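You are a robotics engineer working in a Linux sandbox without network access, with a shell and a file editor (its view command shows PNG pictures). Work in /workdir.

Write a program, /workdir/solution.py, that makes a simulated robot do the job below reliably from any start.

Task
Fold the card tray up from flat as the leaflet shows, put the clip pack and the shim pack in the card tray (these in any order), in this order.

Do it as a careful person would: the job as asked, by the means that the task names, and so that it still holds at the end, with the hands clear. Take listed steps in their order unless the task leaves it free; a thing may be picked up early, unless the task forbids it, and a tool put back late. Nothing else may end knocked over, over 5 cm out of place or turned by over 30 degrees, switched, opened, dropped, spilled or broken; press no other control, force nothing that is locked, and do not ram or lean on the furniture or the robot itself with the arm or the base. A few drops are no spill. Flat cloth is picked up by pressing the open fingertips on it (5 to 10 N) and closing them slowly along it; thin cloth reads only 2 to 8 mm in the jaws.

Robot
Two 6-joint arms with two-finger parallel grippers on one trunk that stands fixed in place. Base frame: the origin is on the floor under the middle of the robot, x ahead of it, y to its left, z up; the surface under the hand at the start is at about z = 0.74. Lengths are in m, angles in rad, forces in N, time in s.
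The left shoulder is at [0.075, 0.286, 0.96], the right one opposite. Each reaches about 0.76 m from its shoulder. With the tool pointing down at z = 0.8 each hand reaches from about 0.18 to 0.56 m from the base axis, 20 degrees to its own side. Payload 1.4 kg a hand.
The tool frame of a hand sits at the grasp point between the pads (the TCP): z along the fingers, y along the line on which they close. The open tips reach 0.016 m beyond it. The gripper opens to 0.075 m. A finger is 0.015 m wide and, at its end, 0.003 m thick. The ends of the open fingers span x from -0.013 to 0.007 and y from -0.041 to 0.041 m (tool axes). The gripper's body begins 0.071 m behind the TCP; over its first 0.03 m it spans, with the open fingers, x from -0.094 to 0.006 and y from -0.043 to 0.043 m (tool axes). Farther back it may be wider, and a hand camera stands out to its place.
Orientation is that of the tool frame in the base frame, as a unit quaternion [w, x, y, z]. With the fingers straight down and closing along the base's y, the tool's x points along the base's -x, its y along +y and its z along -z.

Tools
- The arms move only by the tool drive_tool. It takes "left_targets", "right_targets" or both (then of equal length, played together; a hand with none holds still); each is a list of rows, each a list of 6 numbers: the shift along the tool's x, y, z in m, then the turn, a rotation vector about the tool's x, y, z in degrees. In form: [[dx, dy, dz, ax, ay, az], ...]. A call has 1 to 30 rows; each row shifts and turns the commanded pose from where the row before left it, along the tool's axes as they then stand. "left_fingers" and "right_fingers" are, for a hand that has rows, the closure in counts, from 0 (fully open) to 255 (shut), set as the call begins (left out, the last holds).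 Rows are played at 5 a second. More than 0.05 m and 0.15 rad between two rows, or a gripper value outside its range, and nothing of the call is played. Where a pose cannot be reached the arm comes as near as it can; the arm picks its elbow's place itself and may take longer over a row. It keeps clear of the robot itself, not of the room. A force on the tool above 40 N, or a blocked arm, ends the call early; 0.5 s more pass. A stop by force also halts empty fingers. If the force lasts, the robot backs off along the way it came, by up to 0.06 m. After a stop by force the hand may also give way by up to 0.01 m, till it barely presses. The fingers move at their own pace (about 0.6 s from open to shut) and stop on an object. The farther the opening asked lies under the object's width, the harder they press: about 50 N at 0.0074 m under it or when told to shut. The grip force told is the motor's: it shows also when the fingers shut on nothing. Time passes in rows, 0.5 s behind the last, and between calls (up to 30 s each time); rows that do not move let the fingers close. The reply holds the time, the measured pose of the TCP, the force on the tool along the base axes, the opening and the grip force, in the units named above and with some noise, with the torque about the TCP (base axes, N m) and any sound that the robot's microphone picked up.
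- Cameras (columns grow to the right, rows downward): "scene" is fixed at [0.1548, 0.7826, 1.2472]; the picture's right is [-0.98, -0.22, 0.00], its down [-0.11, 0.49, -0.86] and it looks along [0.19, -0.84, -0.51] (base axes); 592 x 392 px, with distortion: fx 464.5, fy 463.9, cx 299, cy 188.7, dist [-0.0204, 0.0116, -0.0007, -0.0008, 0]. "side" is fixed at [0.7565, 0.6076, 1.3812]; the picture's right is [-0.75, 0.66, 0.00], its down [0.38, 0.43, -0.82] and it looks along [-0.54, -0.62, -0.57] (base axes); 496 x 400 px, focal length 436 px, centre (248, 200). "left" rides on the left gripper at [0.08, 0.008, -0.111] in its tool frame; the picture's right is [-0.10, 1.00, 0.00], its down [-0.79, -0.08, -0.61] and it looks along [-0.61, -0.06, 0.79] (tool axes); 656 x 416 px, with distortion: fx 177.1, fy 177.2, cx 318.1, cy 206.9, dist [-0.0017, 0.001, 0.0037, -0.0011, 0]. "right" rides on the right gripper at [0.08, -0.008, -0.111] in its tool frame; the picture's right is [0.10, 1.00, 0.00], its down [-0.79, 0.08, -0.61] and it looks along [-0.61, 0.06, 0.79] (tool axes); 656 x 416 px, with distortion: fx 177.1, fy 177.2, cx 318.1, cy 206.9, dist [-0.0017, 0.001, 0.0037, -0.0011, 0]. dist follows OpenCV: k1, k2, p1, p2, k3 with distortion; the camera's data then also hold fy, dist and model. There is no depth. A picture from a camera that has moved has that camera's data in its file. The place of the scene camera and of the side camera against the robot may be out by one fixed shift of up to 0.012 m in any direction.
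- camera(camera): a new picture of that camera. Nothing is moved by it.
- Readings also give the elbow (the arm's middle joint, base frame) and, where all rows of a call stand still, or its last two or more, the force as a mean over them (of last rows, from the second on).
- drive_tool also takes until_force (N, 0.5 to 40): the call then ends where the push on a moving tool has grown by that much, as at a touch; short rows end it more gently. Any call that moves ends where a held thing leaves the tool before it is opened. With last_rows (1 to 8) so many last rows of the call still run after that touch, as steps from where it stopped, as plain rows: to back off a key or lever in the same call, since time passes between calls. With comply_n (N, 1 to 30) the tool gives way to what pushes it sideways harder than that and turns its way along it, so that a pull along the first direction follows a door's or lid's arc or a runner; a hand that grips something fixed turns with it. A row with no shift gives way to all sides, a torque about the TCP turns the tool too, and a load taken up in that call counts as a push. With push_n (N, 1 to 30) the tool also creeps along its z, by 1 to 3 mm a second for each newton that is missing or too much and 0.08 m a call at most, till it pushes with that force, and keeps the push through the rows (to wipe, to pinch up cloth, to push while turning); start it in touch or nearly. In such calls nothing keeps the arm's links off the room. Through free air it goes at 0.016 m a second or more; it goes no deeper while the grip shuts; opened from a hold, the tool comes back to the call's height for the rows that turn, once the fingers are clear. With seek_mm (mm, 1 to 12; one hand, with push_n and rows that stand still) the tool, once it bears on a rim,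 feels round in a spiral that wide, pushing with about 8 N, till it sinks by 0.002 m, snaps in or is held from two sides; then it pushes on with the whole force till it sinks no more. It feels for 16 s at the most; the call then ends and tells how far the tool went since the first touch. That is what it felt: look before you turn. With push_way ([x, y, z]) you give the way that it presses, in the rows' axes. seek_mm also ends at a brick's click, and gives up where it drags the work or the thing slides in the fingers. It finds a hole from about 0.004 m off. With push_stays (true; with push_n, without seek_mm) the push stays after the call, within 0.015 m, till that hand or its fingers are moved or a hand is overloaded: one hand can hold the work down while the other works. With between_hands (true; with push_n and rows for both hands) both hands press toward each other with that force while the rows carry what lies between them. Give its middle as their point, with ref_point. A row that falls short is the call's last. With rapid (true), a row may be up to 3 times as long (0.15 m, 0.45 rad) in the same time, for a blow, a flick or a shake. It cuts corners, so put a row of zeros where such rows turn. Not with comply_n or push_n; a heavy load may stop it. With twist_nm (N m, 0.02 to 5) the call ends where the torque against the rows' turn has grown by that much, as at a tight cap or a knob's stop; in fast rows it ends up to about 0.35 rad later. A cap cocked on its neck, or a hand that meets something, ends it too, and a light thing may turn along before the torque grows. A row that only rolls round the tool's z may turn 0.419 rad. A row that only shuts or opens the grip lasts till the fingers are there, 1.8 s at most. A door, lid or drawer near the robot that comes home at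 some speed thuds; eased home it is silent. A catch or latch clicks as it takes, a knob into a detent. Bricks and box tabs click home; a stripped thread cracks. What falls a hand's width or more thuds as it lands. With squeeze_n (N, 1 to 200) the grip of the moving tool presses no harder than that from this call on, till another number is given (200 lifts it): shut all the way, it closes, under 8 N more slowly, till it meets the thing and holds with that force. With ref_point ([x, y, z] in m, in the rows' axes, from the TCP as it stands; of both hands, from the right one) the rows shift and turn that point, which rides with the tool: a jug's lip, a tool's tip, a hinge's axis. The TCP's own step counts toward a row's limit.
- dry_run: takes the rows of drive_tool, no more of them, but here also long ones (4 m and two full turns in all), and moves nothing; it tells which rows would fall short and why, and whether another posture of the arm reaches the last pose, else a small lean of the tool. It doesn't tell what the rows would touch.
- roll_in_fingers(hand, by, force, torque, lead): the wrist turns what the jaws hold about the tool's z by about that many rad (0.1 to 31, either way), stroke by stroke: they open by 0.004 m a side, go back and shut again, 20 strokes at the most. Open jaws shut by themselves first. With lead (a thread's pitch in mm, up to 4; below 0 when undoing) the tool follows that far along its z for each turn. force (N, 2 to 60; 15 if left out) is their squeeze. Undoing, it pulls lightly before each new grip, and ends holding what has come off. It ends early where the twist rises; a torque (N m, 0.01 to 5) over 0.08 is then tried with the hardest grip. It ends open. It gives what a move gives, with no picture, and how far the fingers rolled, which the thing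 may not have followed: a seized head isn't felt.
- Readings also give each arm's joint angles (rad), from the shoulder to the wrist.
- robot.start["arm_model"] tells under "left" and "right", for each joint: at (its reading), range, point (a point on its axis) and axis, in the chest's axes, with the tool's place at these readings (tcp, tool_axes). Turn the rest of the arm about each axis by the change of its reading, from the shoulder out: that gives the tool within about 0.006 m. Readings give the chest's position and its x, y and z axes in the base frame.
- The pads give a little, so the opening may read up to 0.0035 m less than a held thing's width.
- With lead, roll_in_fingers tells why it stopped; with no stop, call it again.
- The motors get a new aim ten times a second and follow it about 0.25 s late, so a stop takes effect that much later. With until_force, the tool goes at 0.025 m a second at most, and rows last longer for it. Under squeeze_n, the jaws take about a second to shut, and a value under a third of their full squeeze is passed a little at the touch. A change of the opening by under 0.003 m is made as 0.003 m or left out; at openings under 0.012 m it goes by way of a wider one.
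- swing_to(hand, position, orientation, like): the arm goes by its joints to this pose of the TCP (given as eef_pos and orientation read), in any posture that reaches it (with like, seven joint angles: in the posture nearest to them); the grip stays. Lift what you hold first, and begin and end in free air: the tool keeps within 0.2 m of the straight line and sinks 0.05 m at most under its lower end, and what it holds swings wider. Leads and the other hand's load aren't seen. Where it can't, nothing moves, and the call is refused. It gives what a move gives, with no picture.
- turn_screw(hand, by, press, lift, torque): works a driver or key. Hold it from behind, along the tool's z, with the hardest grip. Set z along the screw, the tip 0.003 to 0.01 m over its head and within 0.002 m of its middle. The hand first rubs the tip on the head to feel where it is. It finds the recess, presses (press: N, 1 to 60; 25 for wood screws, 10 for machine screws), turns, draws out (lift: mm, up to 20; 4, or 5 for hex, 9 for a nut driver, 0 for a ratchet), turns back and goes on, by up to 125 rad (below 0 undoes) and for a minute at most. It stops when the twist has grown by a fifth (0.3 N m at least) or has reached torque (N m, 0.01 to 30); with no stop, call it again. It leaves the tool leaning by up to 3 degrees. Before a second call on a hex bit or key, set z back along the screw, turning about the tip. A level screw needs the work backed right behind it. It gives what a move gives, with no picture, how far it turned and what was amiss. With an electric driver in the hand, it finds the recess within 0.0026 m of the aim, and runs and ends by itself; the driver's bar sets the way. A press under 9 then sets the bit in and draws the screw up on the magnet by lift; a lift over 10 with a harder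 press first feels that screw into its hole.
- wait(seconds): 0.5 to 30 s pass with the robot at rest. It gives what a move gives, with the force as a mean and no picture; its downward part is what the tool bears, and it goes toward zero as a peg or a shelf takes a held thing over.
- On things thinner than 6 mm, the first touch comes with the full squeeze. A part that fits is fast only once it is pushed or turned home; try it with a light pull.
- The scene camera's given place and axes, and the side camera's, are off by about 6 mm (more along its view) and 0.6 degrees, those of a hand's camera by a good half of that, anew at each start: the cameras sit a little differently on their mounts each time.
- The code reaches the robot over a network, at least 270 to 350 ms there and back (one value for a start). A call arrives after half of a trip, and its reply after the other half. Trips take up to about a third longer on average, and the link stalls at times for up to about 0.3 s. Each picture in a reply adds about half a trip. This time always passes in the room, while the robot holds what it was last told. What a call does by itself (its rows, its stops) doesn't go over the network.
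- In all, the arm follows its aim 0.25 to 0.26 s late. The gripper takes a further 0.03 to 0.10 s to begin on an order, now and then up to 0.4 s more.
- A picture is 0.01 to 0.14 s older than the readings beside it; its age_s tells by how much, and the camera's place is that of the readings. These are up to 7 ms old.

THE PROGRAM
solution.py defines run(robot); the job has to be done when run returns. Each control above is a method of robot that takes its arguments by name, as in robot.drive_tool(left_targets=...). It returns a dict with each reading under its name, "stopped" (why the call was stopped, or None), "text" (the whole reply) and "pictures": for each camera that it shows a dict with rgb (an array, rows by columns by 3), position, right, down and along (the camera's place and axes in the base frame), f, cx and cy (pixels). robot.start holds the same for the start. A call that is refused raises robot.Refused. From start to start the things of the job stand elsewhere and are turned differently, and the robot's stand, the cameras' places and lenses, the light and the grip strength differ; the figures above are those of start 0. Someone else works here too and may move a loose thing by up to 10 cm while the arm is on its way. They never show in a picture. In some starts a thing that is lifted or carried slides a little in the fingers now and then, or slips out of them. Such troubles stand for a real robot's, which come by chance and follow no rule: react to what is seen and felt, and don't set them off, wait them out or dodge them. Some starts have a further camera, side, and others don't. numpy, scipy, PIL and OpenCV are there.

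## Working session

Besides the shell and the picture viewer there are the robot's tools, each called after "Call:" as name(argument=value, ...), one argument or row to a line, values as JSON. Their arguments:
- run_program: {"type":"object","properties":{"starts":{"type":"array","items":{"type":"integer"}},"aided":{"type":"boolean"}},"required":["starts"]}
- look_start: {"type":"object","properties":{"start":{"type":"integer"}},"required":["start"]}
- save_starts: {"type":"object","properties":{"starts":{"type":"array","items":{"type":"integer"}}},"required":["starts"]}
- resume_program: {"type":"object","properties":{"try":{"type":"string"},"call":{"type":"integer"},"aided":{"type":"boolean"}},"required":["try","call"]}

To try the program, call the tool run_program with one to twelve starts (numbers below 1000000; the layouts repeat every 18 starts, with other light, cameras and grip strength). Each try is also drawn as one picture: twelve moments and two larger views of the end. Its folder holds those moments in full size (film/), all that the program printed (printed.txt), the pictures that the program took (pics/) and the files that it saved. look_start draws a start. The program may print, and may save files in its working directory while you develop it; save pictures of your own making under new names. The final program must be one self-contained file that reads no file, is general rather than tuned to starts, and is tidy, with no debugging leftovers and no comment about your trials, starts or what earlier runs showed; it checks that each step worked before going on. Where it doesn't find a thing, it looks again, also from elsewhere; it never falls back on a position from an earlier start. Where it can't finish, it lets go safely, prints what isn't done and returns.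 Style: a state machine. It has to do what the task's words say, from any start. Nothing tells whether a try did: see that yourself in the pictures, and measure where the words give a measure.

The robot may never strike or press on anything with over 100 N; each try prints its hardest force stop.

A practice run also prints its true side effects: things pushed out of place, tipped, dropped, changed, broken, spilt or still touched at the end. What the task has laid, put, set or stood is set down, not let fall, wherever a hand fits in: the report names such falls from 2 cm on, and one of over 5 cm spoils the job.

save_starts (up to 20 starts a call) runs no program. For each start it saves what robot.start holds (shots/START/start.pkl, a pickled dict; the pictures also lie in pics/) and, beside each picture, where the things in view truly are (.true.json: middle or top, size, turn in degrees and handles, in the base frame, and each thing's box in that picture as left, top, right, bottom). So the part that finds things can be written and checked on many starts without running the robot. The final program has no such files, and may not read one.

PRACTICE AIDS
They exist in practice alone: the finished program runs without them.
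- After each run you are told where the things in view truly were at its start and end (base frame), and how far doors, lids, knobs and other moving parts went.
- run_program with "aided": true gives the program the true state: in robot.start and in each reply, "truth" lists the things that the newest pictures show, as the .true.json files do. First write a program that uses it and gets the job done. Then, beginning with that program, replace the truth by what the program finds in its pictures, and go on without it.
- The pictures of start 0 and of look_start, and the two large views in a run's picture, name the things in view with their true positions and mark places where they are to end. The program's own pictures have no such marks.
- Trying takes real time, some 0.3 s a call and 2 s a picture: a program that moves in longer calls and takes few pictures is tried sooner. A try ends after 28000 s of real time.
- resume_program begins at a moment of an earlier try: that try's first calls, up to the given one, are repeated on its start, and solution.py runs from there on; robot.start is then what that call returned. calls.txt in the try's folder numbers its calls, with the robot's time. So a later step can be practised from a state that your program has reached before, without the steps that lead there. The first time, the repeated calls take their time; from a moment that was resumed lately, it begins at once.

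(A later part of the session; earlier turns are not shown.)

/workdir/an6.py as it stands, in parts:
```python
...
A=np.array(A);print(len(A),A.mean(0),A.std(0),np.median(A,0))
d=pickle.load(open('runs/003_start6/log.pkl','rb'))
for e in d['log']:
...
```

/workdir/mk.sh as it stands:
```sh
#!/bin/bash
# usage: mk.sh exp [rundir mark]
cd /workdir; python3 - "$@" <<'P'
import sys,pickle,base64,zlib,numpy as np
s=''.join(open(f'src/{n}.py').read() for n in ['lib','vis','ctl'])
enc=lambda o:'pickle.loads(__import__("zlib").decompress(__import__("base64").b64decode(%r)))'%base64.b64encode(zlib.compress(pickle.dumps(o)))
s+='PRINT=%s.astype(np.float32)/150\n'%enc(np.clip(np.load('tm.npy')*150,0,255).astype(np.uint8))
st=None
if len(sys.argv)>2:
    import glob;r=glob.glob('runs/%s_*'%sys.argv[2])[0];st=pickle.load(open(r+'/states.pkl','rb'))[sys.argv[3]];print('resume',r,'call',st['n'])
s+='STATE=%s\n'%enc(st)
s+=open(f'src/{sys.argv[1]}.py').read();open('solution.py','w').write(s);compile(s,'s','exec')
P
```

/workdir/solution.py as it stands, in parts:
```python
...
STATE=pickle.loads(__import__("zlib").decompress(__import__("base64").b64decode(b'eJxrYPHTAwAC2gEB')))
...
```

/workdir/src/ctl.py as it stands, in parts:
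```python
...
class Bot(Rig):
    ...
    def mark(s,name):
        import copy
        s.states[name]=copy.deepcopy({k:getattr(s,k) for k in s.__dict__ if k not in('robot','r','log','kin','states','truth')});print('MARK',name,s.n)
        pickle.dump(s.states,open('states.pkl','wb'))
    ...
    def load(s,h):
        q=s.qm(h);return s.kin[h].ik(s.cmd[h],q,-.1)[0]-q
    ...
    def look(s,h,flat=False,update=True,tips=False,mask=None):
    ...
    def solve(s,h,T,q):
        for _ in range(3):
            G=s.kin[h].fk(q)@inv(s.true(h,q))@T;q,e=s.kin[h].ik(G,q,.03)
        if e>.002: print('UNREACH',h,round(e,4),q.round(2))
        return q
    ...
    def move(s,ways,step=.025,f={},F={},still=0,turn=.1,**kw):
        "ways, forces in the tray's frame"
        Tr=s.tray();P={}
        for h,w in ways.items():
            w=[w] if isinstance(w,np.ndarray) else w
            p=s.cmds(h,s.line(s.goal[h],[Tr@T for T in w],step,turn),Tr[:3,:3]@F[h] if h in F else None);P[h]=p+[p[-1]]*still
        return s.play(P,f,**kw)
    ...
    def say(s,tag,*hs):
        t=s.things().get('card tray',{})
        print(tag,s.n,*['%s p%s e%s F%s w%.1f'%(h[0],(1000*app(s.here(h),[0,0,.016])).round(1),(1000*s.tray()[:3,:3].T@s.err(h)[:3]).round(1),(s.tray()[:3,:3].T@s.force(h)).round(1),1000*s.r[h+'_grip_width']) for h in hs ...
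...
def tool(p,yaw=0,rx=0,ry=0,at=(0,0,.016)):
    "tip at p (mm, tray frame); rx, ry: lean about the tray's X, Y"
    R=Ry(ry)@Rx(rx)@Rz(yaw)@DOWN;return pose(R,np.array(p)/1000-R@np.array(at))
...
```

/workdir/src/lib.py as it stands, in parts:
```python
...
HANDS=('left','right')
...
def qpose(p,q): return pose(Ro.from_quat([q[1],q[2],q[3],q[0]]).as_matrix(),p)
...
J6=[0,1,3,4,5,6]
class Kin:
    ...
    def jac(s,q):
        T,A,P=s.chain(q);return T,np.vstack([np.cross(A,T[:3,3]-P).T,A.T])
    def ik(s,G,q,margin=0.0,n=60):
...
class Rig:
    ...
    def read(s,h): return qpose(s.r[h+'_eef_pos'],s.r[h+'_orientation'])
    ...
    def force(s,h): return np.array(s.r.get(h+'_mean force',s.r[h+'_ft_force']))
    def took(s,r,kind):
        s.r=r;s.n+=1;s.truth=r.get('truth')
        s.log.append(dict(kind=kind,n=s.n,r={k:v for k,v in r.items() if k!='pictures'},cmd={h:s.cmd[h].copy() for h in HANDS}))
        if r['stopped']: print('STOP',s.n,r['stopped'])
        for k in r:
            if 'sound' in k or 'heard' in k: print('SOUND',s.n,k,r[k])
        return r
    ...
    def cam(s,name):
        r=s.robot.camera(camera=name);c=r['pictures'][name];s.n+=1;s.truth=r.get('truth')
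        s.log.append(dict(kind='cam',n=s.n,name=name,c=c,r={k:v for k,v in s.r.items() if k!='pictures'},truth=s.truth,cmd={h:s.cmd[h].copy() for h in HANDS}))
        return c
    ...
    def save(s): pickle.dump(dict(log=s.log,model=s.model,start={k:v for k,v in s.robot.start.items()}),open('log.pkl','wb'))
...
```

Call:
run_program(
  starts=[6],
  aided=true,
)

```text
start 6: the program ran to its end; ended at 96 s after 51 calls; force stops 0; side effects: ct tray is still touched; picture: runs/004_start6/film.png
truly, at the start (base frame, m): card tray middle [0.438, -0.08, 0.741], turned -90.0 degrees; clip pack middle [0.43, 0.351, 0.753], turned -19.0 degrees; card tray inside top [0.442, -0.08, 0.743], turned -90.0 degrees; shim pack middle [0.593, -0.368, 0.751], turned -32.0 degrees; card tray right front ear middle [0.34, -0.214, 0.741], turned to 0.0 degrees (shut 90.0, open 0.0); card tray front wall middle [0.34, -0.079, 0.741], turned to 0.0 degrees (shut 90.0, open 0.0); card tray right outer wall middle [0.437, -0.22, 0.741], turned to 0.0 degrees (shut 90.0, open 0.0); card tray right wall top middle [0.437, -0.255, 0.741], turned to 0.0 degrees (shut 90.0, open 0.0); card tray right inner wall middle [0.437, -0.289, 0.741], turned to 0.0 degrees (shut 90.0, open 0.0); card tray left front ear middle [0.342, 0.056, 0.741], turned to 0.0 degrees (shut 90.0, open 0.0); card tray right back ear middle [0.534, -0.215, 0.741], turned to 0.0 degrees (shut 90.0, open 0.0); card tray back wall middle [0.536, -0.08, 0.741], turned to 0.0 degrees (shut 90.0, open 0.0); card tray left outer wall middle [0.439, 0.06, 0.741], turned to 0.0 degrees (shut 90.0, open 0.0); card tray left wall top middle [0.439, 0.095, 0.741], turned to 0.0 degrees (shut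 90.0, open 0.0); card tray left inner wall middle [0.439, 0.129, 0.741], turned to 0.0 degrees (shut 90.0, open 0.0); card tray left back ear middle [0.535, 0.054, 0.741], turned to 0.0 degrees (shut 90.0, open 0.0)
truly, at the end (base frame, m): card tray middle [0.438, -0.08, 0.741], turned -90.0 degrees; clip pack middle [0.43, 0.351, 0.753], turned -19.0 degrees; card tray inside top [0.442, -0.08, 0.743], turned -90.0 degrees; shim pack middle [0.593, -0.368, 0.751], turned -32.0 degrees; card tray left front ear middle [0.342, 0.056, 0.741], turned to -0.0 degrees (shut 90.0, open 0.0); card tray right outer wall middle [0.437, -0.22, 0.741], turned to 0.0 degrees (shut 90.0, open 0.0); card tray back wall middle [0.536, -0.08, 0.741], turned to 0.0 degrees (shut 90.0, open 0.0); card tray right back ear middle [0.534, -0.215, 0.741], turned to 0.0 degrees (shut 90.0, open 0.0); card tray front wall middle [0.34, -0.079, 0.741], turned to -0.0 degrees (shut 90.0, open 0.0); card tray right wall top middle [0.437, -0.255, 0.741], turned to -0.0 degrees (shut 90.0, open 0.0); card tray right front ear middle [0.34, -0.214, 0.741], turned to 0.0 degrees (shut 90.0, open 0.0); card tray right inner wall middle [0.437, -0.289, 0.741], turned to -0.0 degrees (shut 90.0, open 0.0); card tray left outer wall middle [0.439, 0.06, 0.741], turned to -0.0 degrees (shut 90.0, open 0.0); card tray left wall top middle [0.439, 0.095, 0.741], turned to -0.0 degrees (shut 90.0, open 0.0); card tray left inner wall middle [0.439, 0.129, 0.741], turned to 0.0 degrees (shut 90.0, open 0.0); card tray left back ear middle [0.535, 0.055, 0.741], turned to 0.0 degrees (shut 90.0, open 0.0)
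truly, parts that move: card tray right front ear turns from 90 (shut) to 0 (open) degrees: 0 at the start, 0 to 0 on the way, 0 at the end; card tray front wall turns from 90 (shut) to 0 (open) degrees: 0 at the start, 0 to 0 on the way, -0 at the end; card tray right outer wall turns from 90 (shut) to 0 (open) degrees: 0 at the start, 0 to 0 on the way, 0 at the end; card tray right wall top turns from 90 (shut) to 0 (open) degrees: 0 at the start, 0 to 0 on the way, -0 at the end; card tray right inner wall turns from 90 (shut) to 0 (open) degrees: 0 at the start, 0 to 0 on the way, -0 at the end; card tray left front ear turns from 90 (shut) to 0 (open) degrees: 0 at the start, 0 to 0 on the way, -0 at the end; card tray right back ear turns from 90 (shut) to 0 (open) degrees: 0 at the start, 0 to 0 on the way, 0 at the end; card tray back wall turns from 90 (shut) to 0 (open) degrees: 0 at the start, 0 to 0 on the way, 0 at the end
0035, -0.0003, -0.0051])}
MARK cal 23
r 24 r p[ 31.3 -58.2  29.9] e[ 1.2  1.7 -0.1] F[-6.  -2.3  0.5] w0.0 |  [0.438, -0.08, 0.741] -90.0 0
r 27 r p[ 32.5 -58.7  31.5] e[2.4 1.3 1.5] F[-5.3 -2.8  1.1] w0.0 |  [0.438, -0.08, 0.741] -90.0 0
r 28 r p[ 29.3 -59.6   2.5] e[-0.7  0.4  2.5] F[-0.9 -0.5  1.6] w0.0 |  [0.438, -0.08, 0.741] -90.0 0
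r 29 r p[ 30.6 -59.5  -3.3] e[ 0.5  0.4 -3.3] F[ 1.6 -0.1 11.3] w0.0 |  [0.438, -0.08, 0.741] -90.0 0
look right 30 cc 0.97 tip moves [2.3 4.3 1.4] [ 0.   0.4 -0.4]
l 31 l p[-143.    81.    18.9] e[-0.8  1.  -1. ] F[-2.   4.4  0.8] w0.0 |  [0.438, -0.08, 0.741] -90.0 0
look left 35 cc 0.85 tip moves [-0.8 -0.7  2.6] [ 0.1 -0.1 -0. ]
l 35 l p[-142.2   76.8   22. ] e[ 0.8 -3.5  2. ] F[-1.6  3.9  0.7] w0.0 |  [0.438, -0.08, 0.741] -90.0 0
l 36 l p[-146.4   82.9   -3.9] e[-4.3  2.8 -0.9] F[-1.5  0.5  6.6] w0.0 |  [0.438, -0.08, 0.741] -90.0 0
MARK down 36
l 37 l p[-145.9   83.6   -3.9] e[-14.3   3.4  -0.7] F[-6.1  4.1  5.7] w0.0 |  [0.438, -0.08, 0.741] -90.0 0
push 38 l p[-145.6   83.5   -3.7] e[-13.9   3.3  -0.5] F[-6.8  3.7  5.8] w0.0 |  [0.438, -0.08, 0.741] -90.0 0
[-0.0212  0.0302 -0.0175 -0.0539  0.0166 -0.0154]
push 39 l p[-131.1   78.5   -3.7] e[-0.  -1.4 -0.7] F[-4.3  4.3  3.4] w0.0 |  [0.438, -0.08, 0.741] -90.0 0
[-0.0069  0.0207 -0.0109 -0.0222  0.0129 -0.0068]
push 40 l p[-128.6   76.1   -3.2] e[ 2.4 -3.6 -0.2] F[-3.6  3.   1.5] w0.0 |  [0.438, -0.08, 0.741] -90.0 0
[-0.0083  0.0202 -0.0128 -0.0209  0.0252 -0.0052]
look left 41 cc 0.81 tip moves [-0.1 -0.8  1.2] [ 0.2 -0.  -0.1]
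MARK edge 41
lift5 42 l p[-123.    76.5    4.6] e[ 7.4 -3.3  1.8] F[-0.5 -0.7 -3.2] w0.0 |  [0.438, -0.08, 0.741] -90.0 0
lift10 43 l p[-120.2   76.1   10.8] e[ 9.4 -3.7  2.4] F[-0.4 -0.7 -2.9] w0.0 |  [0.438, -0.08, 0.741] -90.0 0
lift15 44 l p[-120.5   76.6   14.6] e[ 7.8 -3.2  0.7] F[-0.5 -0.7 -2.6] w0.0 |  [0.438, -0.08, 0.741] -90.0 0
lift20 45 l p[-119.1   76.7   21.6] e[ 7.6 -3.1  2.4] F[-0.8 -0.6 -2.6] w0.0 |  [0.438, -0.08, 0.741] -90.0 0
lift30 46 l p[-116.9   78.9   28.8] e[ 5.1 -1.  -0.6] F[-0.5  0.1 -3. ] w0.0 |  [0.438, -0.08, 0.741] -90.0 0
lift40 47 l p[-111.    78.9   37.3] e[ 4.6 -1.1 -1.3] F[-0.7  0.  -2.7] w0.0 |  [0.438, -0.08, 0.741] -90.0 0
look left 48 cc 0.56 tip moves [ 0.8 -1.5  1.9] [ 0.6 -0.1 -0. ]
off 50 l p[-148.    82.9   28.8] e[ 1.9  2.8 -1.2] F[ 2.9 -4.4 -2.1] w0.0 |  [0.438, -0.08, 0.741] -90.0 0
off 51 l p[-148.4   82.8   28.9] e[ 1.4  2.7 -1.2] F[ 2.4 -4.1 -1.7] w0.0 |  [0.438, -0.08, 0.741] -90.0 0
```

```bash
cd /workdir; head -24 runs/004_start6/printed.txt | grep -v '^cal' ; cat > mont.py <<'E'
import sys,glob,pickle,cv2,numpy as np
# mont.py run n1,n2.. [scale] [crop x0,y0,x1,y1]
r=glob.glob('runs/%s_*'%sys.argv[1])[0];d=pickle.load(open(r+'/log.pkl','rb'))
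C=[e for e in d['log'] if e['kind']=='cam']
if sys.argv[2].startswith('-'): C=C[int(sys.argv[2]):]
elif ':' in sys.argv[2]: a,b=map(int,sys.argv[2].split(':'));C=[e for e in C if a<=e['n']<=b]
elif sys.argv[2]!='all': C=[e for e in C if str(e['n']) in sys.argv[2].split(',')]
sc=float(sys.argv[3]) if len(sys.argv)>3 else 1
ims=[]
for e in C:
    im=np.zeros((416,656,3),np.uint8);a=e['c']['rgb'][:416,:656,::-1];im[:a.shape[0],:a.shape[1]]=a
    if len(sys.argv)>4: x0,y0,x1,y1=map(int,sys.argv[4].split(','));im=im[y0:y1,x0:x1]
    im=cv2.resize(im,None,fx=sc,fy=sc,interpolation=cv2.INTER_CUBIC if sc>1 else cv2.INTER_AREA);cv2.putText(im,'%d %s'%(e['n'],e['name']),(3,15),0,.55,(0,255,255),1);ims.append(im)
k=max(1,min(len(ims),1990//ims[0].shape[1]))
if len(ims)==4 and k==3:k=2
while len(ims)%k: ims.append(ims[0]*0)
cv2.imwrite('v/a.png',np.vstack([np.hstack(ims[i:i+k]) for i in range(0,len(ims),k)]))
E
python3 mont.py 004 30,35,41,48 1.2
```

```text
UNREACH left 0.0083 [0.74 1.47 0.06 1.51 1.75 0.37]
look left 3 cc 0.99 tip moves [-2.1  4.7 -5.6] [ 0.   1.5 -3.6]
UNREACH left 0.0093 [0.75 1.19 0.49 1.27 1.72 0.27]
UNREACH left 0.0538 [0.75 1.3  0.28 1.37 1.7  0.19]
look left 5 cc 0.96 tip moves [ 1.4 -1.4 -0.2] [-0.3 -0.6 -0.1]
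look left 7 cc 0.89 tip moves [ 3.7  1.2 -3.1] [ 1.1 -0.1  0.7]
UNREACH left 0.0657 [0.63 1.39 0.29 1.32 1.49 0.39]
UNREACH left 0.0261 [0.61 1.32 0.46 1.22 1.44 0.46]
UNREACH left 0.0136 [0.59 1.33 0.46 1.22 1.4  0.53]
UNREACH left 0.0164 [0.57 1.33 0.46 1.21 1.36 0.6 ]
UNREACH left 0.0183 [0.55 1.34 0.46 1.21 1.32 0.67]
look left 9 cc 0.99 tip moves [ 0.9 -7.4  4.4] [ 1.  -0.6 -1.1]
UNREACH left 0.018 [0.56 1.34 0.46 1.18 1.33 0.6 ]
UNREACH left 0.0136 [0.57 1.33 0.46 1.16 1.34 0.53]
UNREACH left 0.0072 [0.59 1.25 0.61 1.05 1.34 0.46]
UNREACH left 0.0086 [0.61 1.41 0.27 1.22 1.34 0.39]
look left 11 cc 0.97 tip moves [1.8 0.3 0.7] [-0.8 -0.1 -0.2]
look right 14 cc 0.98 tip moves [-8.6 -1.7 -0.1] [-1.6  2.2  2.8]
```

View /workdir/v/a.png

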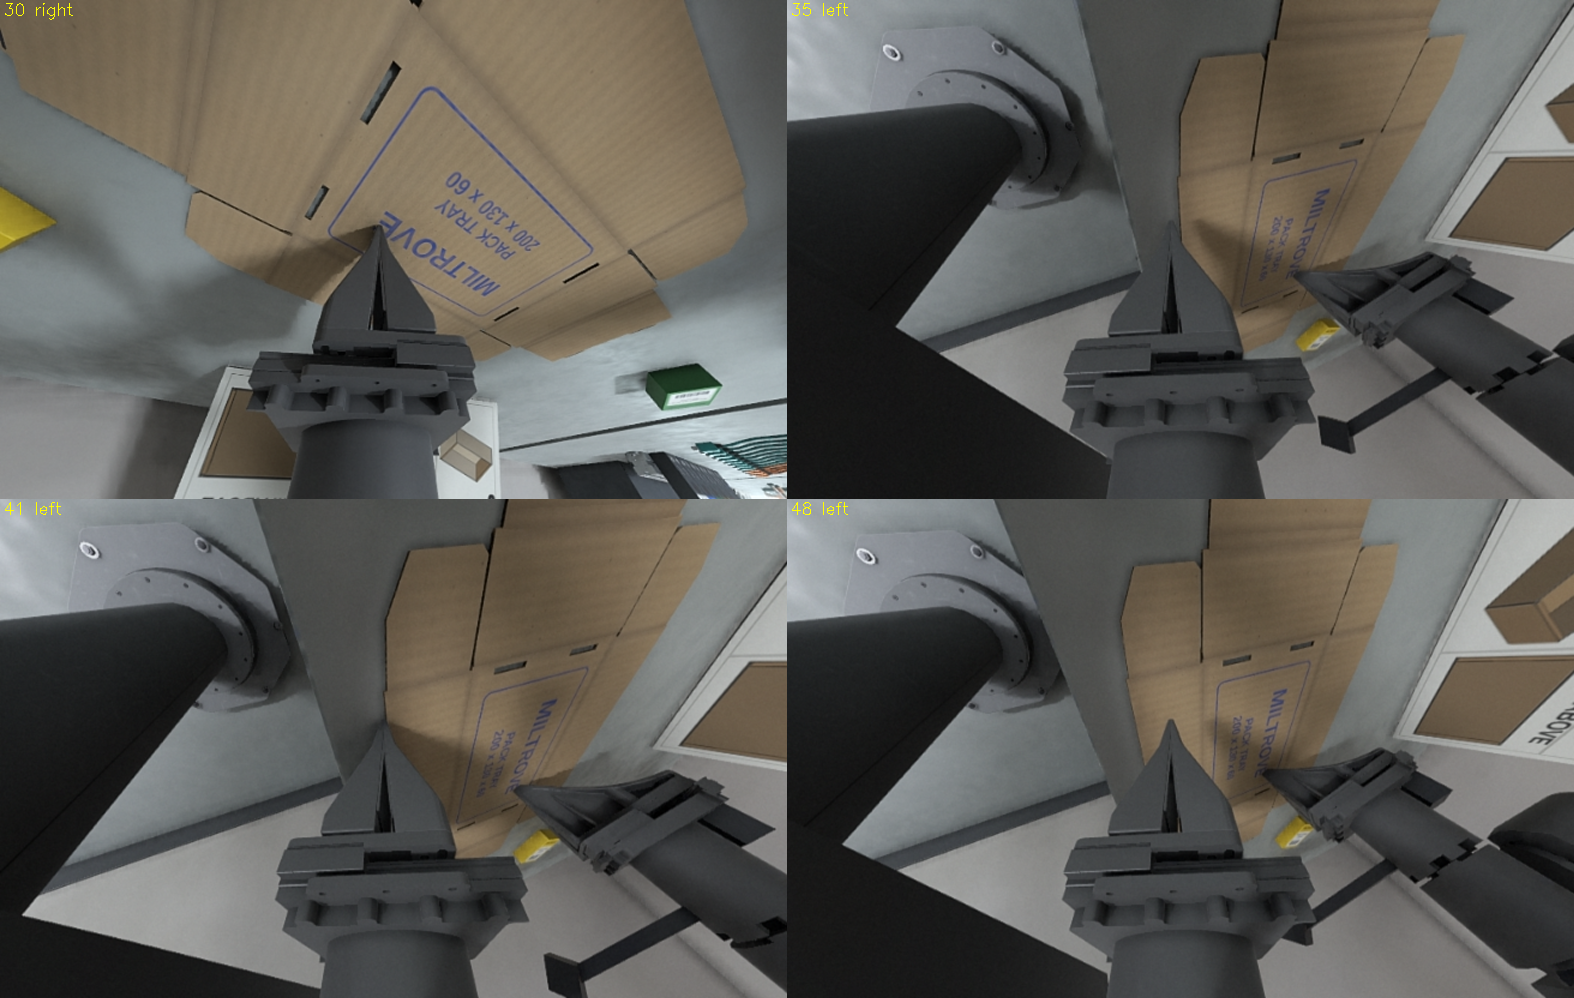

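```bash
cd /workdir; cat > an5.py <<'E'
exec(open('src/lib.py').read())
import glob,sys
D=[]
for run in sys.argv[1:]:
 d=pickle.load(open(glob.glob('runs/%s*'%run)[0]+'/log.pkl','rb'))
 kin={h:Kin(d['model'][h],np.array([0,0,.96])) for h in HANDS}
 for h in HANDS:
  pq=0
  for e in d['log']:
    if e['kind']!='drive': continue
    r=e['r'];T=qpose(r[h+'_eef_pos'],r[h+'_orientation']);q=np.array(r[h+'_joint angles'])[J6]
    qm,_=kin[h].ik(T,q);qc,err=kin[h].ik(e['cmd'][h],q);J=kin[h].jac(qm)[1]
    if np.abs(qc-pq).max()<.002 or err>1e-4 or np.abs(qc-qm).max()>.2: continue
    pq=qc
    D.append((J,qc-qm,np.r_[r.get(h+'_mean force',r[h+'_ft_force']),r[h+'_moment']],T[2,3]<.77))
print(len(D))
for name in['pos','w']:
 for lam in ([0] if name=='pos' else [.03,.1,.3,1]):
  for damp in [0,.02,.05,.1]:
   for sel in [0]:
    A=[];b=[]
    for J,l,F,low in D:
        if name=='pos': M=-np.linalg.solve(J[:3]@J[:3].T+damp**2*np.eye(3),J[:3])
        else:
            Jw=J*np.r_[1,1,1,lam,lam,lam][:,None];M=-np.linalg.solve(Jw@Jw.T+damp**2*np.eye(6),Jw)[:3]
        A.append(M*l);b.append(F[:3])
    A=np.vstack(A);b=np.concatenate(b);k=np.linalg.lstsq(A,b,rcond=None)[0];print(name,lam,damp,k.round(1),np.std(A@k-b).round(2))
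E
python3 an5.py 003 004
```

```text
72
pos 0 0 [ 44.6  37.5 134.6  16.4   8.8 -40.9] 2.08
pos 0 0.02 [ 44.7  37.7 135.4  16.5   8.8 -41.1] 2.08
pos 0 0.05 [ 45.7  38.8 139.6  17.1   8.8 -41.8] 2.07
pos 0 0.1 [ 49.1  42.6 153.8  18.9   8.6 -43.7] 2.06
w 0.03 0 [ 50.9  28.1  23.1  -4.8 -16.5   1.5] 1.83
w 0.03 0.02 [44.4 46.1 74.5 15.3 16.2  3.7] 1.72
w 0.03 0.05 [ 43.   41.5 120.7  17.    9.8   4.6] 2.0
w 0.03 0.1 [ 47.5  43.5 147.8  18.9   8.7 -10.1] 2.05
w 0.1 0 [ 50.9  28.1  23.1  -4.8 -16.5   1.5] 1.83
w 0.1 0.02 [48.8 43.8 29.7  9.2 -8.4  1. ] 1.31
w 0.1 0.05 [46.9 49.1 63.6 14.3  7.1  3.1] 1.62
w 0.1 0.1 [ 47.4  48.9 114.4  18.7  14.9   6.7] 1.91
w 0.3 0 [ 50.9  28.1  23.1  -4.8 -16.5   1.5] 1.83
w 0.3 0.02 [ 49.6  37.   22.9   4.3 -10.4   0.9] 1.44
w 0.3 0.05 [49.9 46.6 33.3  9.3 -9.3  1.5] 1.33
w 0.3 0.1 [52.4 55.6 64.1 13.8 -5.7  3.4] 1.6
w 1 0 [ 50.9  28.1  23.1  -4.8 -16.5   1.5] 1.83
w 1 0.02 [ 49.8  35.   22.6   2.1 -12.4   1.2] 1.52
w 1 0.05 [50.3 44.1 28.4  7.8 -9.7  1.3] 1.31
w 1 0.1 [54.  55.2 48.9 11.2 -8.6  2.3] 1.48
```

```bash
cd /workdir; cat > src/e2.py <<'E'
def run(robot):
    g=Bot(robot,STATE)
    try:
        H=tool((30,-60,-1),30)
        for F in [(0,0,-16),(3,0,-16),(6,0,-16),(-3,0,-16),(-6,0,-16),(0,0,-16),(0,3,-16),(0,6,-16),(0,-3,-16),(0,-6,-16),(0,0,-12)]:
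            g.move({'right':H},F={'right':F},still=3);g.say(str(F),'right');q=g.qm('right');print('    ',(g.load('right')*1000).round(),-g.kin['right'].jac(q)[1][:3].T@g.force('right'))
        L=lambda x,z:tool((x,80,z),-90,0,-3)
        g.move({'left':L(-142,5)},F={'left':(0,0,0)},step=.005);g.say('l','left')
        g.move({'left':L(-138,-3)},step=.004,still=2);g.say('l','left')
        g.move({'left':L(-131,-3)},step=.004,still=2);g.say('l','left')
        for F in(2,4,6):
            g.move({'left':L(-131,-3)},F={'left':(F,0,0)},still=2);g.say('push','left');print(g.load('left'))
        g.look('left',update=False);g.mark('edge')
        for a in(2,4,6,9,12,15,20,30,40):
            c,s=np.cos(np.radians(a)),np.sin(np.radians(a))
            g.move({'left':L(-66.5-64.5*c,-3+64.5*s)},step=.002,F={'left':(6*c,0,-6*s+.7)},still=2);g.say('lift%d'%a,'left')
        g.look('left',update=False);g.cam('side')
        g.move({'left':L(-150,30)},step=.005,F={'left':(0,0,0)},still=2);g.say('off','left')
        g.took(robot.wait(seconds=5),'wait');g.say('off','left')
    finally: g.save()
E
./mk.sh e2 004 down
```

```text
resume runs/004_start6 call 36
```

Call:
resume_program(
  try="runs/004_start6",
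  call=36,
  aided=true,
)

```text
start 6: the program ran to its end; ended at 125 s after 31 calls; force stops 0; side effects: ct tray is still touched; picture: runs/005_start6/film.png
truly, at the start (base frame, m): card tray middle [0.438, -0.08, 0.741], turned -90.0 degrees; clip pack middle [0.43, 0.351, 0.753], turned -19.0 degrees; card tray inside top [0.442, -0.08, 0.743], turned -90.0 degrees; shim pack middle [0.593, -0.368, 0.751], turned -32.0 degrees; card tray right front ear middle [0.34, -0.214, 0.741], turned to 0.0 degrees (shut 90.0, open 0.0); card tray front wall middle [0.34, -0.079, 0.741], turned to 0.0 degrees (shut 90.0, open 0.0); card tray right outer wall middle [0.437, -0.22, 0.741], turned to 0.0 degrees (shut 90.0, open 0.0); card tray right wall top middle [0.437, -0.255, 0.741], turned to 0.0 degrees (shut 90.0, open 0.0); card tray right inner wall middle [0.437, -0.289, 0.741], turned to 0.0 degrees (shut 90.0, open 0.0); card tray left front ear middle [0.342, 0.056, 0.741], turned to 0.0 degrees (shut 90.0, open 0.0); card tray right back ear middle [0.534, -0.215, 0.741], turned to 0.0 degrees (shut 90.0, open 0.0); card tray back wall middle [0.536, -0.08, 0.741], turned to 0.0 degrees (shut 90.0, open 0.0); card tray left outer wall middle [0.439, 0.06, 0.741], turned to 0.0 degrees (shut 90.0, open 0.0); card tray left wall top middle [0.439, 0.095, 0.741], turned to 0.0 degrees (shut 90.0, open 0.0); card tray left inner wall middle [0.439, 0.129, 0.741], turned to 0.0 degrees (shut 90.0, open 0.0); card tray left back ear middle [0.535, 0.054, 0.741], turned to 0.0 degrees (shut 90.0, open 0.0)
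truly, at the end (base frame, m): card tray middle [0.438, -0.08, 0.741], turned -90.0 degrees; clip pack middle [0.43, 0.351, 0.753], turned -19.0 degrees; card tray inside top [0.442, -0.08, 0.743], turned -90.0 degrees; shim pack middle [0.593, -0.368, 0.751], turned -32.0 degrees; card tray left front ear middle [0.342, 0.056, 0.741], turned to -0.0 degrees (shut 90.0, open 0.0); card tray right outer wall middle [0.437, -0.22, 0.741], turned to 0.0 degrees (shut 90.0, open 0.0); card tray back wall middle [0.536, -0.08, 0.741], turned to 0.0 degrees (shut 90.0, open 0.0); card tray right back ear middle [0.534, -0.215, 0.741], turned to 0.0 degrees (shut 90.0, open 0.0); card tray front wall middle [0.34, -0.079, 0.741], turned to -0.0 degrees (shut 90.0, open 0.0); card tray right wall top middle [0.437, -0.255, 0.741], turned to -0.0 degrees (shut 90.0, open 0.0); card tray right front ear middle [0.34, -0.214, 0.741], turned to 0.0 degrees (shut 90.0, open 0.0); card tray right inner wall middle [0.437, -0.289, 0.742], turned to -0.0 degrees (shut 90.0, open 0.0); card tray left outer wall middle [0.439, 0.06, 0.741], turned to -0.0 degrees (shut 90.0, open 0.0); card tray left wall top middle [0.439, 0.095, 0.741], turned to -0.0 degrees (shut 90.0, open 0.0); card tray left inner wall middle [0.439, 0.129, 0.741], turned to 0.0 degrees (shut 90.0, open 0.0); card tray left back ear middle [0.535, 0.055, 0.741], turned to 0.0 degrees (shut 90.0, open 0.0)
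truly, parts that move: card tray right front ear turns from 90 (shut) to 0 (open) degrees: 0 at the start, 0 to 0 on the way, 0 at the end; card tray front wall turns from 90 (shut) to 0 (open) degrees: 0 at the start, 0 to 0 on the way, -0 at the end; card tray right outer wall turns from 90 (shut) to 0 (open) degrees: 0 at the start, 0 to 0 on the way, 0 at the end; card tray right wall top turns from 90 (shut) to 0 (open) degrees: 0 at the start, 0 to 0 on the way, -0 at the end; card tray right inner wall turns from 90 (shut) to 0 (open) degrees: 0 at the start, 0 to 0 on the way, -0 at the end; card tray left front ear turns from 90 (shut) to 0 (open) degrees: 0 at the start, 0 to 0 on the way, -0 at the end; card tray right back ear turns from 90 (shut) to 0 (open) degrees: 0 at the start, 0 to 0 on the way, 0 at the end; card tray back wall turns from 90 (shut) to 0 (open) degrees: 0 at the start, 0 to 0 on the way, 0 at the end
 -63.8  -3.9] e[ 1.1 -3.7 -2.9] F[ 0.8  4.3 18.1] w0.0 |  [0.438, -0.08, 0.741] -90.0 0
     [-22. 102.  58. -35.  72. -12.] [-1.624   8.0158  4.102  -0.3871  0.4596 -0.1411]
(0, 0, -12) 47 r p[ 30.7 -60.2  -3.7] e[ 0.6 -0.1 -2.7] F[-0.2 -0.4 14.4] w0.0 |  [0.438, -0.08, 0.741] -90.0 0
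     [  3.  77.  37. -65.  -9.   7.] [ 0.1391  5.9631  2.5606 -0.8296 -0.1514  0.0091]
l 48 l p[-139.    77.5    7.3] e[ 2.6 -2.5  2.3] F[-2.5  3.5  1.8] w0.0 |  [0.438, -0.08, 0.741] -90.0 0
l 49 l p[-138.6   75.3   -1.1] e[-0.7 -4.4  1.9] F[-3.4  2.6  1.4] w0.0 |  [0.438, -0.08, 0.741] -90.0 0
l 50 l p[-134.6   80.6   -1.6] e[-3.5  0.5  1.4] F[-3.8  4.1  1. ] w0.0 |  [0.438, -0.08, 0.741] -90.0 0
push 51 l p[-127.1   76.1   -0.1] e[ 3.7 -3.7  2.9] F[-3.6  3.4  1.4] w0.0 |  [0.438, -0.08, 0.741] -90.0 0
[-0.0081  0.0203 -0.0118 -0.0141  0.0118 -0.0078]
push 52 l p[-116.6   73.6    1.6] e[13.6 -6.1  4.5] F[-3.4  3.1  1.3] w0.0 |  [0.438, -0.08, 0.741] -90.0 0
[-0.0096  0.0163 -0.0089 -0.0221  0.013  -0.0107]
push 53 l p[-104.    71.3    2.5] e[25.6 -8.2  5.3] F[-2.6  2.3  0.6] w0.0 |  [0.438, -0.08, 0.741] -90.0 0
[-0.008   0.0129 -0.0127 -0.0154  0.0139 -0.0078]
look left 54 cc 0.73 tip moves [-0.4 -0.5  0.8] [-0.  -0.1 -0.1]
MARK edge 54
lift2 55 l p[-102.6   70.7    3.2] e[26.9 -8.8  3.8] F[-0.9  0.3 -1.8] w0.0 |  [0.438, -0.08, 0.741] -90.0 0
lift4 56 l p[-100.6   68.1    8.5] e[ 28.6 -11.3   6.8] F[ 0.3 -1.6 -2.6] w0.0 |  [0.438, -0.08, 0.741] -90.0 0
lift6 57 l p[-100.5   68.1   10.3] e[ 28.5 -11.2   6.4] F[ 1.4 -2.6 -2.6] w0.0 |  [0.438, -0.08, 0.741] -90.0 0
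lift9 58 l p[-100.    68.8   12.6] e[ 28.6 -10.6   5.3] F[ 0.9 -2.3 -2.3] w0.0 |  [0.438, -0.08, 0.741] -90.0 0
lift12 59 l p[-99.8  70.5  14.1] e[28.2 -8.9  3.5] F[ 0.2 -2.  -2.8] w0.0 |  [0.438, -0.08, 0.741] -90.0 0
lift15 60 l p[-99.8  70.8  16.2] e[27.4 -8.6  2.3] F[ 0.  -1.4 -2.9] w0.0 |  [0.438, -0.08, 0.741] -90.0 0
lift20 61 l p[-100.9   73.2   19. ] e[24.8 -6.4 -0.2] F[-0.6 -0.2 -3.2] w0.0 |  [0.438, -0.08, 0.741] -90.0 0
lift30 62 l p[-99.8  76.2  25.1] e[21.2 -3.6 -4.3] F[-0.7 -0.2 -3. ] w0.0 |  [0.438, -0.08, 0.741] -90.0 0
lift40 63 l p[-96.3  75.8  34.4] e[18.5 -4.1 -4.2] F[-0.9  0.3 -2.2] w0.0 |  [0.438, -0.08, 0.741] -90.0 0
look left 64 cc 0.58 tip moves [ 2.  -2.3  0.1] [0.4 0.4 0.1]
off 66 l p[-148.2   82.9   26.8] e[ 1.8  2.8 -3.2] F[ 3.4 -4.2 -2. ] w0.0 |  [0.438, -0.08, 0.741] -90.0 0
off 67 l p[-148.7   82.8   27. ] e[ 1.4  2.7 -3. ] F[ 3.1 -3.8 -1.6] w0.0 |  [0.438, -0.08, 0.741] -90.0 0
```

```bash
cd /workdir; head -22 runs/005_start6/printed.txt | cut -c1-100
```

```text
(0, 0, -16) 37 r p[ 30.4 -59.9  -4.1] e[ 0.3  0.1 -3.1] F[-3.  -1.7 17.2] w0.0 |  [0.438, -0.08, 0.7
     [  2.  99.  43. -84. -10.   8.] [ 0.1958  6.4642  2.0457 -1.7097 -0.1789 -0.0099]
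(3, 0, -16) 38 r p[ 31.6 -60.6  -4.3] e[ 1.5 -0.7 -3.3] F[-4.  -1.2 17.7] w0.0 |  [0.438, -0.08, 0.7
     [  -0.   92.   31. -145.    7.    1.] [-0.1651  6.5531  1.9073 -1.9106 -0.05   -0.0494]
(6, 0, -16) 39 r p[ 33.1 -61.2  -4.1] e[ 3.  -1.3 -3.1] F[-9.8 -3.  17.8] w0.0 |  [0.438, -0.08, 0.7
     [  -5.   85.   22. -209.   25.   -7.] [-0.3844  5.3918 -0.0116 -3.3246  0.0445 -0.1125]
(-3, 0, -16) 40 r p[ 29.3 -59.4  -4. ] e[-0.8  0.6 -3. ] F[ 0.7 -1.4 18.6] w0.0 |  [0.438, -0.08, 0.
     [  8. 105.  55. -22. -27.  13.] [ 0.6734  7.775   3.4477 -0.9671 -0.371   0.0605]
(-6, 0, -16) 41 r p[ 27.2 -59.9  -3.8] e[-2.7  0.2 -2.8] F[ 3.3 -1.7 18.8] w0.0 |  [0.438, -0.08, 0.
     [ 14. 114.  63.  37. -46.  22.] [ 1.2219  8.2589  4.1779 -0.4734 -0.588   0.1303]
(0, 0, -16) 42 r p[ 30.5 -59.9  -4.3] e[ 0.5  0.2 -3.3] F[-1.8 -1.3 17.3] w0.0 |  [0.438, -0.08, 0.7
     [  3.  93.  54. -93.  -9.   7.] [ 0.2182  6.7866  2.4663 -1.4475 -0.1893  0.0005]
(0, 3, -16) 43 r p[ 30.  -58.4  -4.2] e[-0.1  1.7 -3.2] F[ 3.8 -1.7 19. ] w0.0 |  [0.438, -0.08, 0.7
     [  16.   93.   44. -117.  -53.   16.] [ 1.3293  8.5077  4.4203 -0.3286 -0.6285  0.1453]
(0, 6, -16) 44 r p[ 30.1 -57.1  -4.2] e[ 0.   2.9 -3.2] F[ 0.7 -5.5 18.5] w0.0 |  [0.438, -0.08, 0.7
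     [  29.   90.   40. -143.  -98.   28.] [ 2.326   7.4238  2.9255 -1.3216 -0.9875  0.2125]
(0, -3, -16) 45 r p[ 31.1 -62.5  -4.2] e[ 1.1 -2.4 -3.2] F[ 3.6  3.3 18.5] w0.0 |  [0.438, -0.08, 0.
     [ -8. 102.  47. -56.  28.  -5.] [-0.7474  8.6515  4.9123  0.1277  0.123  -0.0388]
(0, -6, -16) 46 r p[ 31.1 -63.8  -3.9] e[ 1.1 -3.7 -2.9] F[ 0.8  4.3 18.1] w0.0 |  [0.438, -0.08, 0.
     [-22. 102.  58. -35.  72. -12.] [-1.624   8.0158  4.102  -0.3871  0.4596 -0.1411]
(0, 0, -12) 47 r p[ 30.7 -60.2  -3.7] e[ 0.6 -0.1 -2.7] F[-0.2 -0.4 14.4] w0.0 |  [0.438, -0.08, 0.7
     [  3.  77.  37. -65.  -9.   7.] [ 0.1391  5.9631  2.5606 -0.8296 -0.1514  0.0091]
```

```bash
cd /workdir; cat > src/e2.py <<'E'
def run(robot):
    g=Bot(robot,STATE)
    try:
        L=lambda x,z:tool((x,80,z),-90,0,-3)
        g.move({'left':L(-140,10)},F={'left':(0,0,0)},step=.005);g.say('l','left')
        g.move({'left':L(-136,-3)},step=.004,F={'left':(0,0,-1.5)},still=2);g.say('l','left')
        for F in(2,4,6):
            g.move({'left':L(-131,-3)},F={'left':(F,0,-2)},still=2);g.say('push','left');print((g.load('left')*1000).round())
        g.mark('edge')
        for a in(0,1,2,4,6,9,12,15,20,30,40):
            c,s=np.cos(np.radians(a)),np.sin(np.radians(a))
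            g.move({'left':L(-66.5-64.5*c,-3+64.5*s)},step=.002,F={'left':(6*c,0,-6*s+.5)},still=2);g.say('lift%d'%a,'left')
        g.look('left',update=False);g.cam('side')
        g.move({'left':L(-150,30)},step=.005,F={'left':(0,0,0)},still=2);g.say('off','left')
        g.took(robot.wait(seconds=5),'wait');g.say('off','left')
    finally: g.save()
E
./mk.sh e2 004 down
```

```text
resume runs/004_start6 call 36
```

Call:
resume_program(
  try="runs/004_start6",
  call=36,
  aided=true,
)

```text
start 6: the program ran to its end; ended at 107 s after 20 calls; force stops 0; side effects: ct tray is still touched; picture: runs/006_start6/film.png
truly, at the start (base frame, m): card tray middle [0.438, -0.08, 0.741], turned -90.0 degrees; clip pack middle [0.43, 0.351, 0.753], turned -19.0 degrees; card tray inside top [0.442, -0.08, 0.743], turned -90.0 degrees; shim pack middle [0.593, -0.368, 0.751], turned -32.0 degrees; card tray right front ear middle [0.34, -0.214, 0.741], turned to 0.0 degrees (shut 90.0, open 0.0); card tray front wall middle [0.34, -0.079, 0.741], turned to 0.0 degrees (shut 90.0, open 0.0); card tray right outer wall middle [0.437, -0.22, 0.741], turned to 0.0 degrees (shut 90.0, open 0.0); card tray right wall top middle [0.437, -0.255, 0.741], turned to 0.0 degrees (shut 90.0, open 0.0); card tray right inner wall middle [0.437, -0.289, 0.741], turned to 0.0 degrees (shut 90.0, open 0.0); card tray left front ear middle [0.342, 0.056, 0.741], turned to 0.0 degrees (shut 90.0, open 0.0); card tray right back ear middle [0.534, -0.215, 0.741], turned to 0.0 degrees (shut 90.0, open 0.0); card tray back wall middle [0.536, -0.08, 0.741], turned to 0.0 degrees (shut 90.0, open 0.0); card tray left outer wall middle [0.439, 0.06,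 0.741], turned to 0.0 degrees (shut 90.0, open 0.0); card tray left wall top middle [0.439, 0.095, 0.741], turned to 0.0 degrees (shut 90.0, open 0.0); card tray left inner wall middle [0.439, 0.129, 0.741], turned to 0.0 degrees (shut 90.0, open 0.0); card tray left back ear middle [0.535, 0.054, 0.741], turned to 0.0 degrees (shut 90.0, open 0.0)
truly, at the end (base frame, m): card tray middle [0.441, -0.079, 0.741], turned -92.0 degrees; clip pack middle [0.43, 0.351, 0.753], turned -19.0 degrees; card tray inside top [0.445, -0.079, 0.743], turned -92.0 degrees; shim pack middle [0.593, -0.368, 0.751], turned -32.0 degrees; card tray right outer wall middle [0.436, -0.219, 0.742], turned to 0.0 degrees (shut 90.0, open 0.0); card tray back wall middle [0.54, -0.083, 0.742], turned to 0.0 degrees (shut 90.0, open 0.0); card tray left front ear middle [0.35, 0.059, 0.742], turned to 0.0 degrees (shut 90.0, open 0.0); card tray right back ear middle [0.533, -0.217, 0.742], turned to 0.0 degrees (shut 90.0, open 0.0); card tray front wall middle [0.343, -0.076, 0.742], turned to 0.8 degrees (shut 90.0, open 0.0); card tray right wall top middle [0.435, -0.254, 0.742], turned to -0.0 degrees (shut 90.0, open 0.0); card tray right front ear middle [0.34, -0.21, 0.742], turned to 0.0 degrees (shut 90.0, open 0.0); card tray right inner wall middle [0.434, -0.288, 0.742], turned to -0.0 degrees (shut 90.0, open 0.0); card tray left outer wall middle [0.447, 0.061, 0.741], turned to -0.0 degrees (shut 90.0, open 0.0); card tray left wall top middle [0.448, 0.096, 0.741], turned to 0.0 degrees (shut 90.0, open 0.0); card tray left back ear middle [0.543, 0.052, 0.742], turned to 0.0 degrees (shut 90.0, open 0.0); card tray left inner wall middle [0.449, 0.13, 0.741], turned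 to -0.0 degrees (shut 90.0, open 0.0)
truly, parts that move: card tray right front ear turns from 90 (shut) to 0 (open) degrees: 0 at the start, 0 to 0 on the way, 0 at the end; card tray front wall turns from 90 (shut) to 0 (open) degrees: 0 at the start, 0 to 3.6 on the way, 0.8 at the end; card tray right outer wall turns from 90 (shut) to 0 (open) degrees: 0 at the start, 0 to 0 on the way, 0 at the end; card tray right wall top turns from 90 (shut) to 0 (open) degrees: 0 at the start, 0 to 0 on the way, -0 at the end; card tray right inner wall turns from 90 (shut) to 0 (open) degrees: 0 at the start, 0 to 0 on the way, -0 at the end; card tray left front ear turns from 90 (shut) to 0 (open) degrees: 0 at the start, 0 to 0 on the way, 0 at the end; card tray right back ear turns from 90 (shut) to 0 (open) degrees: 0 at the start, 0 to 0 on the way, 0 at the end; card tray back wall turns from 90 (shut) to 0 (open) degrees: 0 at the start, 0 to 0 on the way, 0 at the end
l 37 l p[-141.9   80.8   11.5] e[-2.   0.7  1.5] F[-3.1  4.1  2. ] w0.0 |  [0.438, -0.08, 0.741] -90.0 0
l 38 l p[-139.7   77.9   -4.6] e[-3.7 -2.1 -1.6] F[-3.7  3.4  3.2] w0.0 |  [0.438, -0.08, 0.741] -90.0 0
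push 39 l p[-129.6   78.4   -4.3] e[ 1.4 -1.5 -1.3] F[-4.9  4.   2.9] w0.0 |  [0.438, -0.08, 0.741] -90.0 0
[ -5.  20.  -9. -21.  17. -11.]
push 40 l p[-129.    78.5   -4.1] e[ 2.  -1.4 -1.1] F[-5.3  3.8  2.1] w0.0 |  [0.438, -0.08, 0.741] -90.0 0
[-11.  17. -13. -50.  42. -15.]
push 41 l p[-127.4   79.2   -4. ] e[ 3.6 -0.7 -1. ] F[-6.1  3.   1.8] w0.0 |  [0.439, -0.08, 0.741] -91.0 0
[-18.  13. -18. -77.  61. -23.]
MARK edge 41
lift0 42 l p[-125.6   80.5   -3.8] e[ 5.2  0.5 -0.8] F[-6.2  3.5  0.7] w0.0 |  [0.44, -0.08, 0.741] -91.0 0
lift1 43 l p[-124.7   81.3   -3.9] e[ 6.1  1.3 -2.1] F[-3.7 -0.2 -0.9] w0.0 |  [0.44, -0.079, 0.741] -91.0 0
lift2 44 l p[-123.8   81.6   -3.4] e[ 6.9  1.5 -2.7] F[-3.7  0.4 -2.6] w0.0 | f=0 [0.441, -0.079, 0.741] -92.0 0
lift4 45 l p[-123.4   81.6   -3. ] e[ 7.1  1.6 -4.5] F[-3.4 -0.  -3.5] w0.0 | f=1 [0.441, -0.079, 0.741] -92.0 0
lift6 46 l p[-123.3   82.1   -1.7] e[ 7.   2.  -5.4] F[-2.9  0.  -3.6] w0.0 | f=2 [0.441, -0.079, 0.741] -92.0 0
lift9 47 l p[-122.7   82.1    0.3] e[ 7.1  2.  -6.8] F[-3.   0.  -4.3] w0.0 | f=4 [0.441, -0.079, 0.741] -92.0 0
lift12 48 l p[-103.2   72.2   14.7] e[24.9 -7.3  4.1] F[-0.5 -0.5 -2.3] w0.0 | f=1 [0.442, -0.079, 0.741] -92.0 0
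lift15 49 l p[-104.1   73.7   15.1] e[23.3 -5.9  1.3] F[-0.8 -0.9 -2.7] w0.0 | f=1 [0.442, -0.079, 0.741] -92.0 0
lift20 50 l p[-101.3   73.4   17.7] e[24.4 -6.1 -1.5] F[-0.4 -0.1 -2.4] w0.0 | f=1 [0.442, -0.079, 0.741] -92.0 0
lift30 51 l p[-99.8  75.6  25.1] e[21.4 -4.1 -4.3] F[-0.6 -0.5 -2.8] w0.0 | f=1 [0.442, -0.079, 0.741] -92.0 0
lift40 52 l p[-97.   76.7  32. ] e[17.9 -3.1 -6.5] F[-0.8 -0.2 -2.5] w0.0 | f=1 [0.442, -0.079, 0.741] -92.0 0
look left 53 cc 0.59 tip moves [-3.9 -6.1  0.2] [ 0.5  0.3 -1.7]
off 55 l p[-147.7   81.9   26.9] e[ 2.4  1.9 -3.1] F[ 3.5 -4.3 -1.7] w0.0 | f=1 [0.442, -0.079, 0.741] -92.0 0
off 56 l p[-148.1   81.9   27.1] e[ 1.9  1.8 -2.9] F[ 3.4 -3.9 -1.5] w0.0 | f=1 [0.441, -0.079, 0.741] -92.0 0
```

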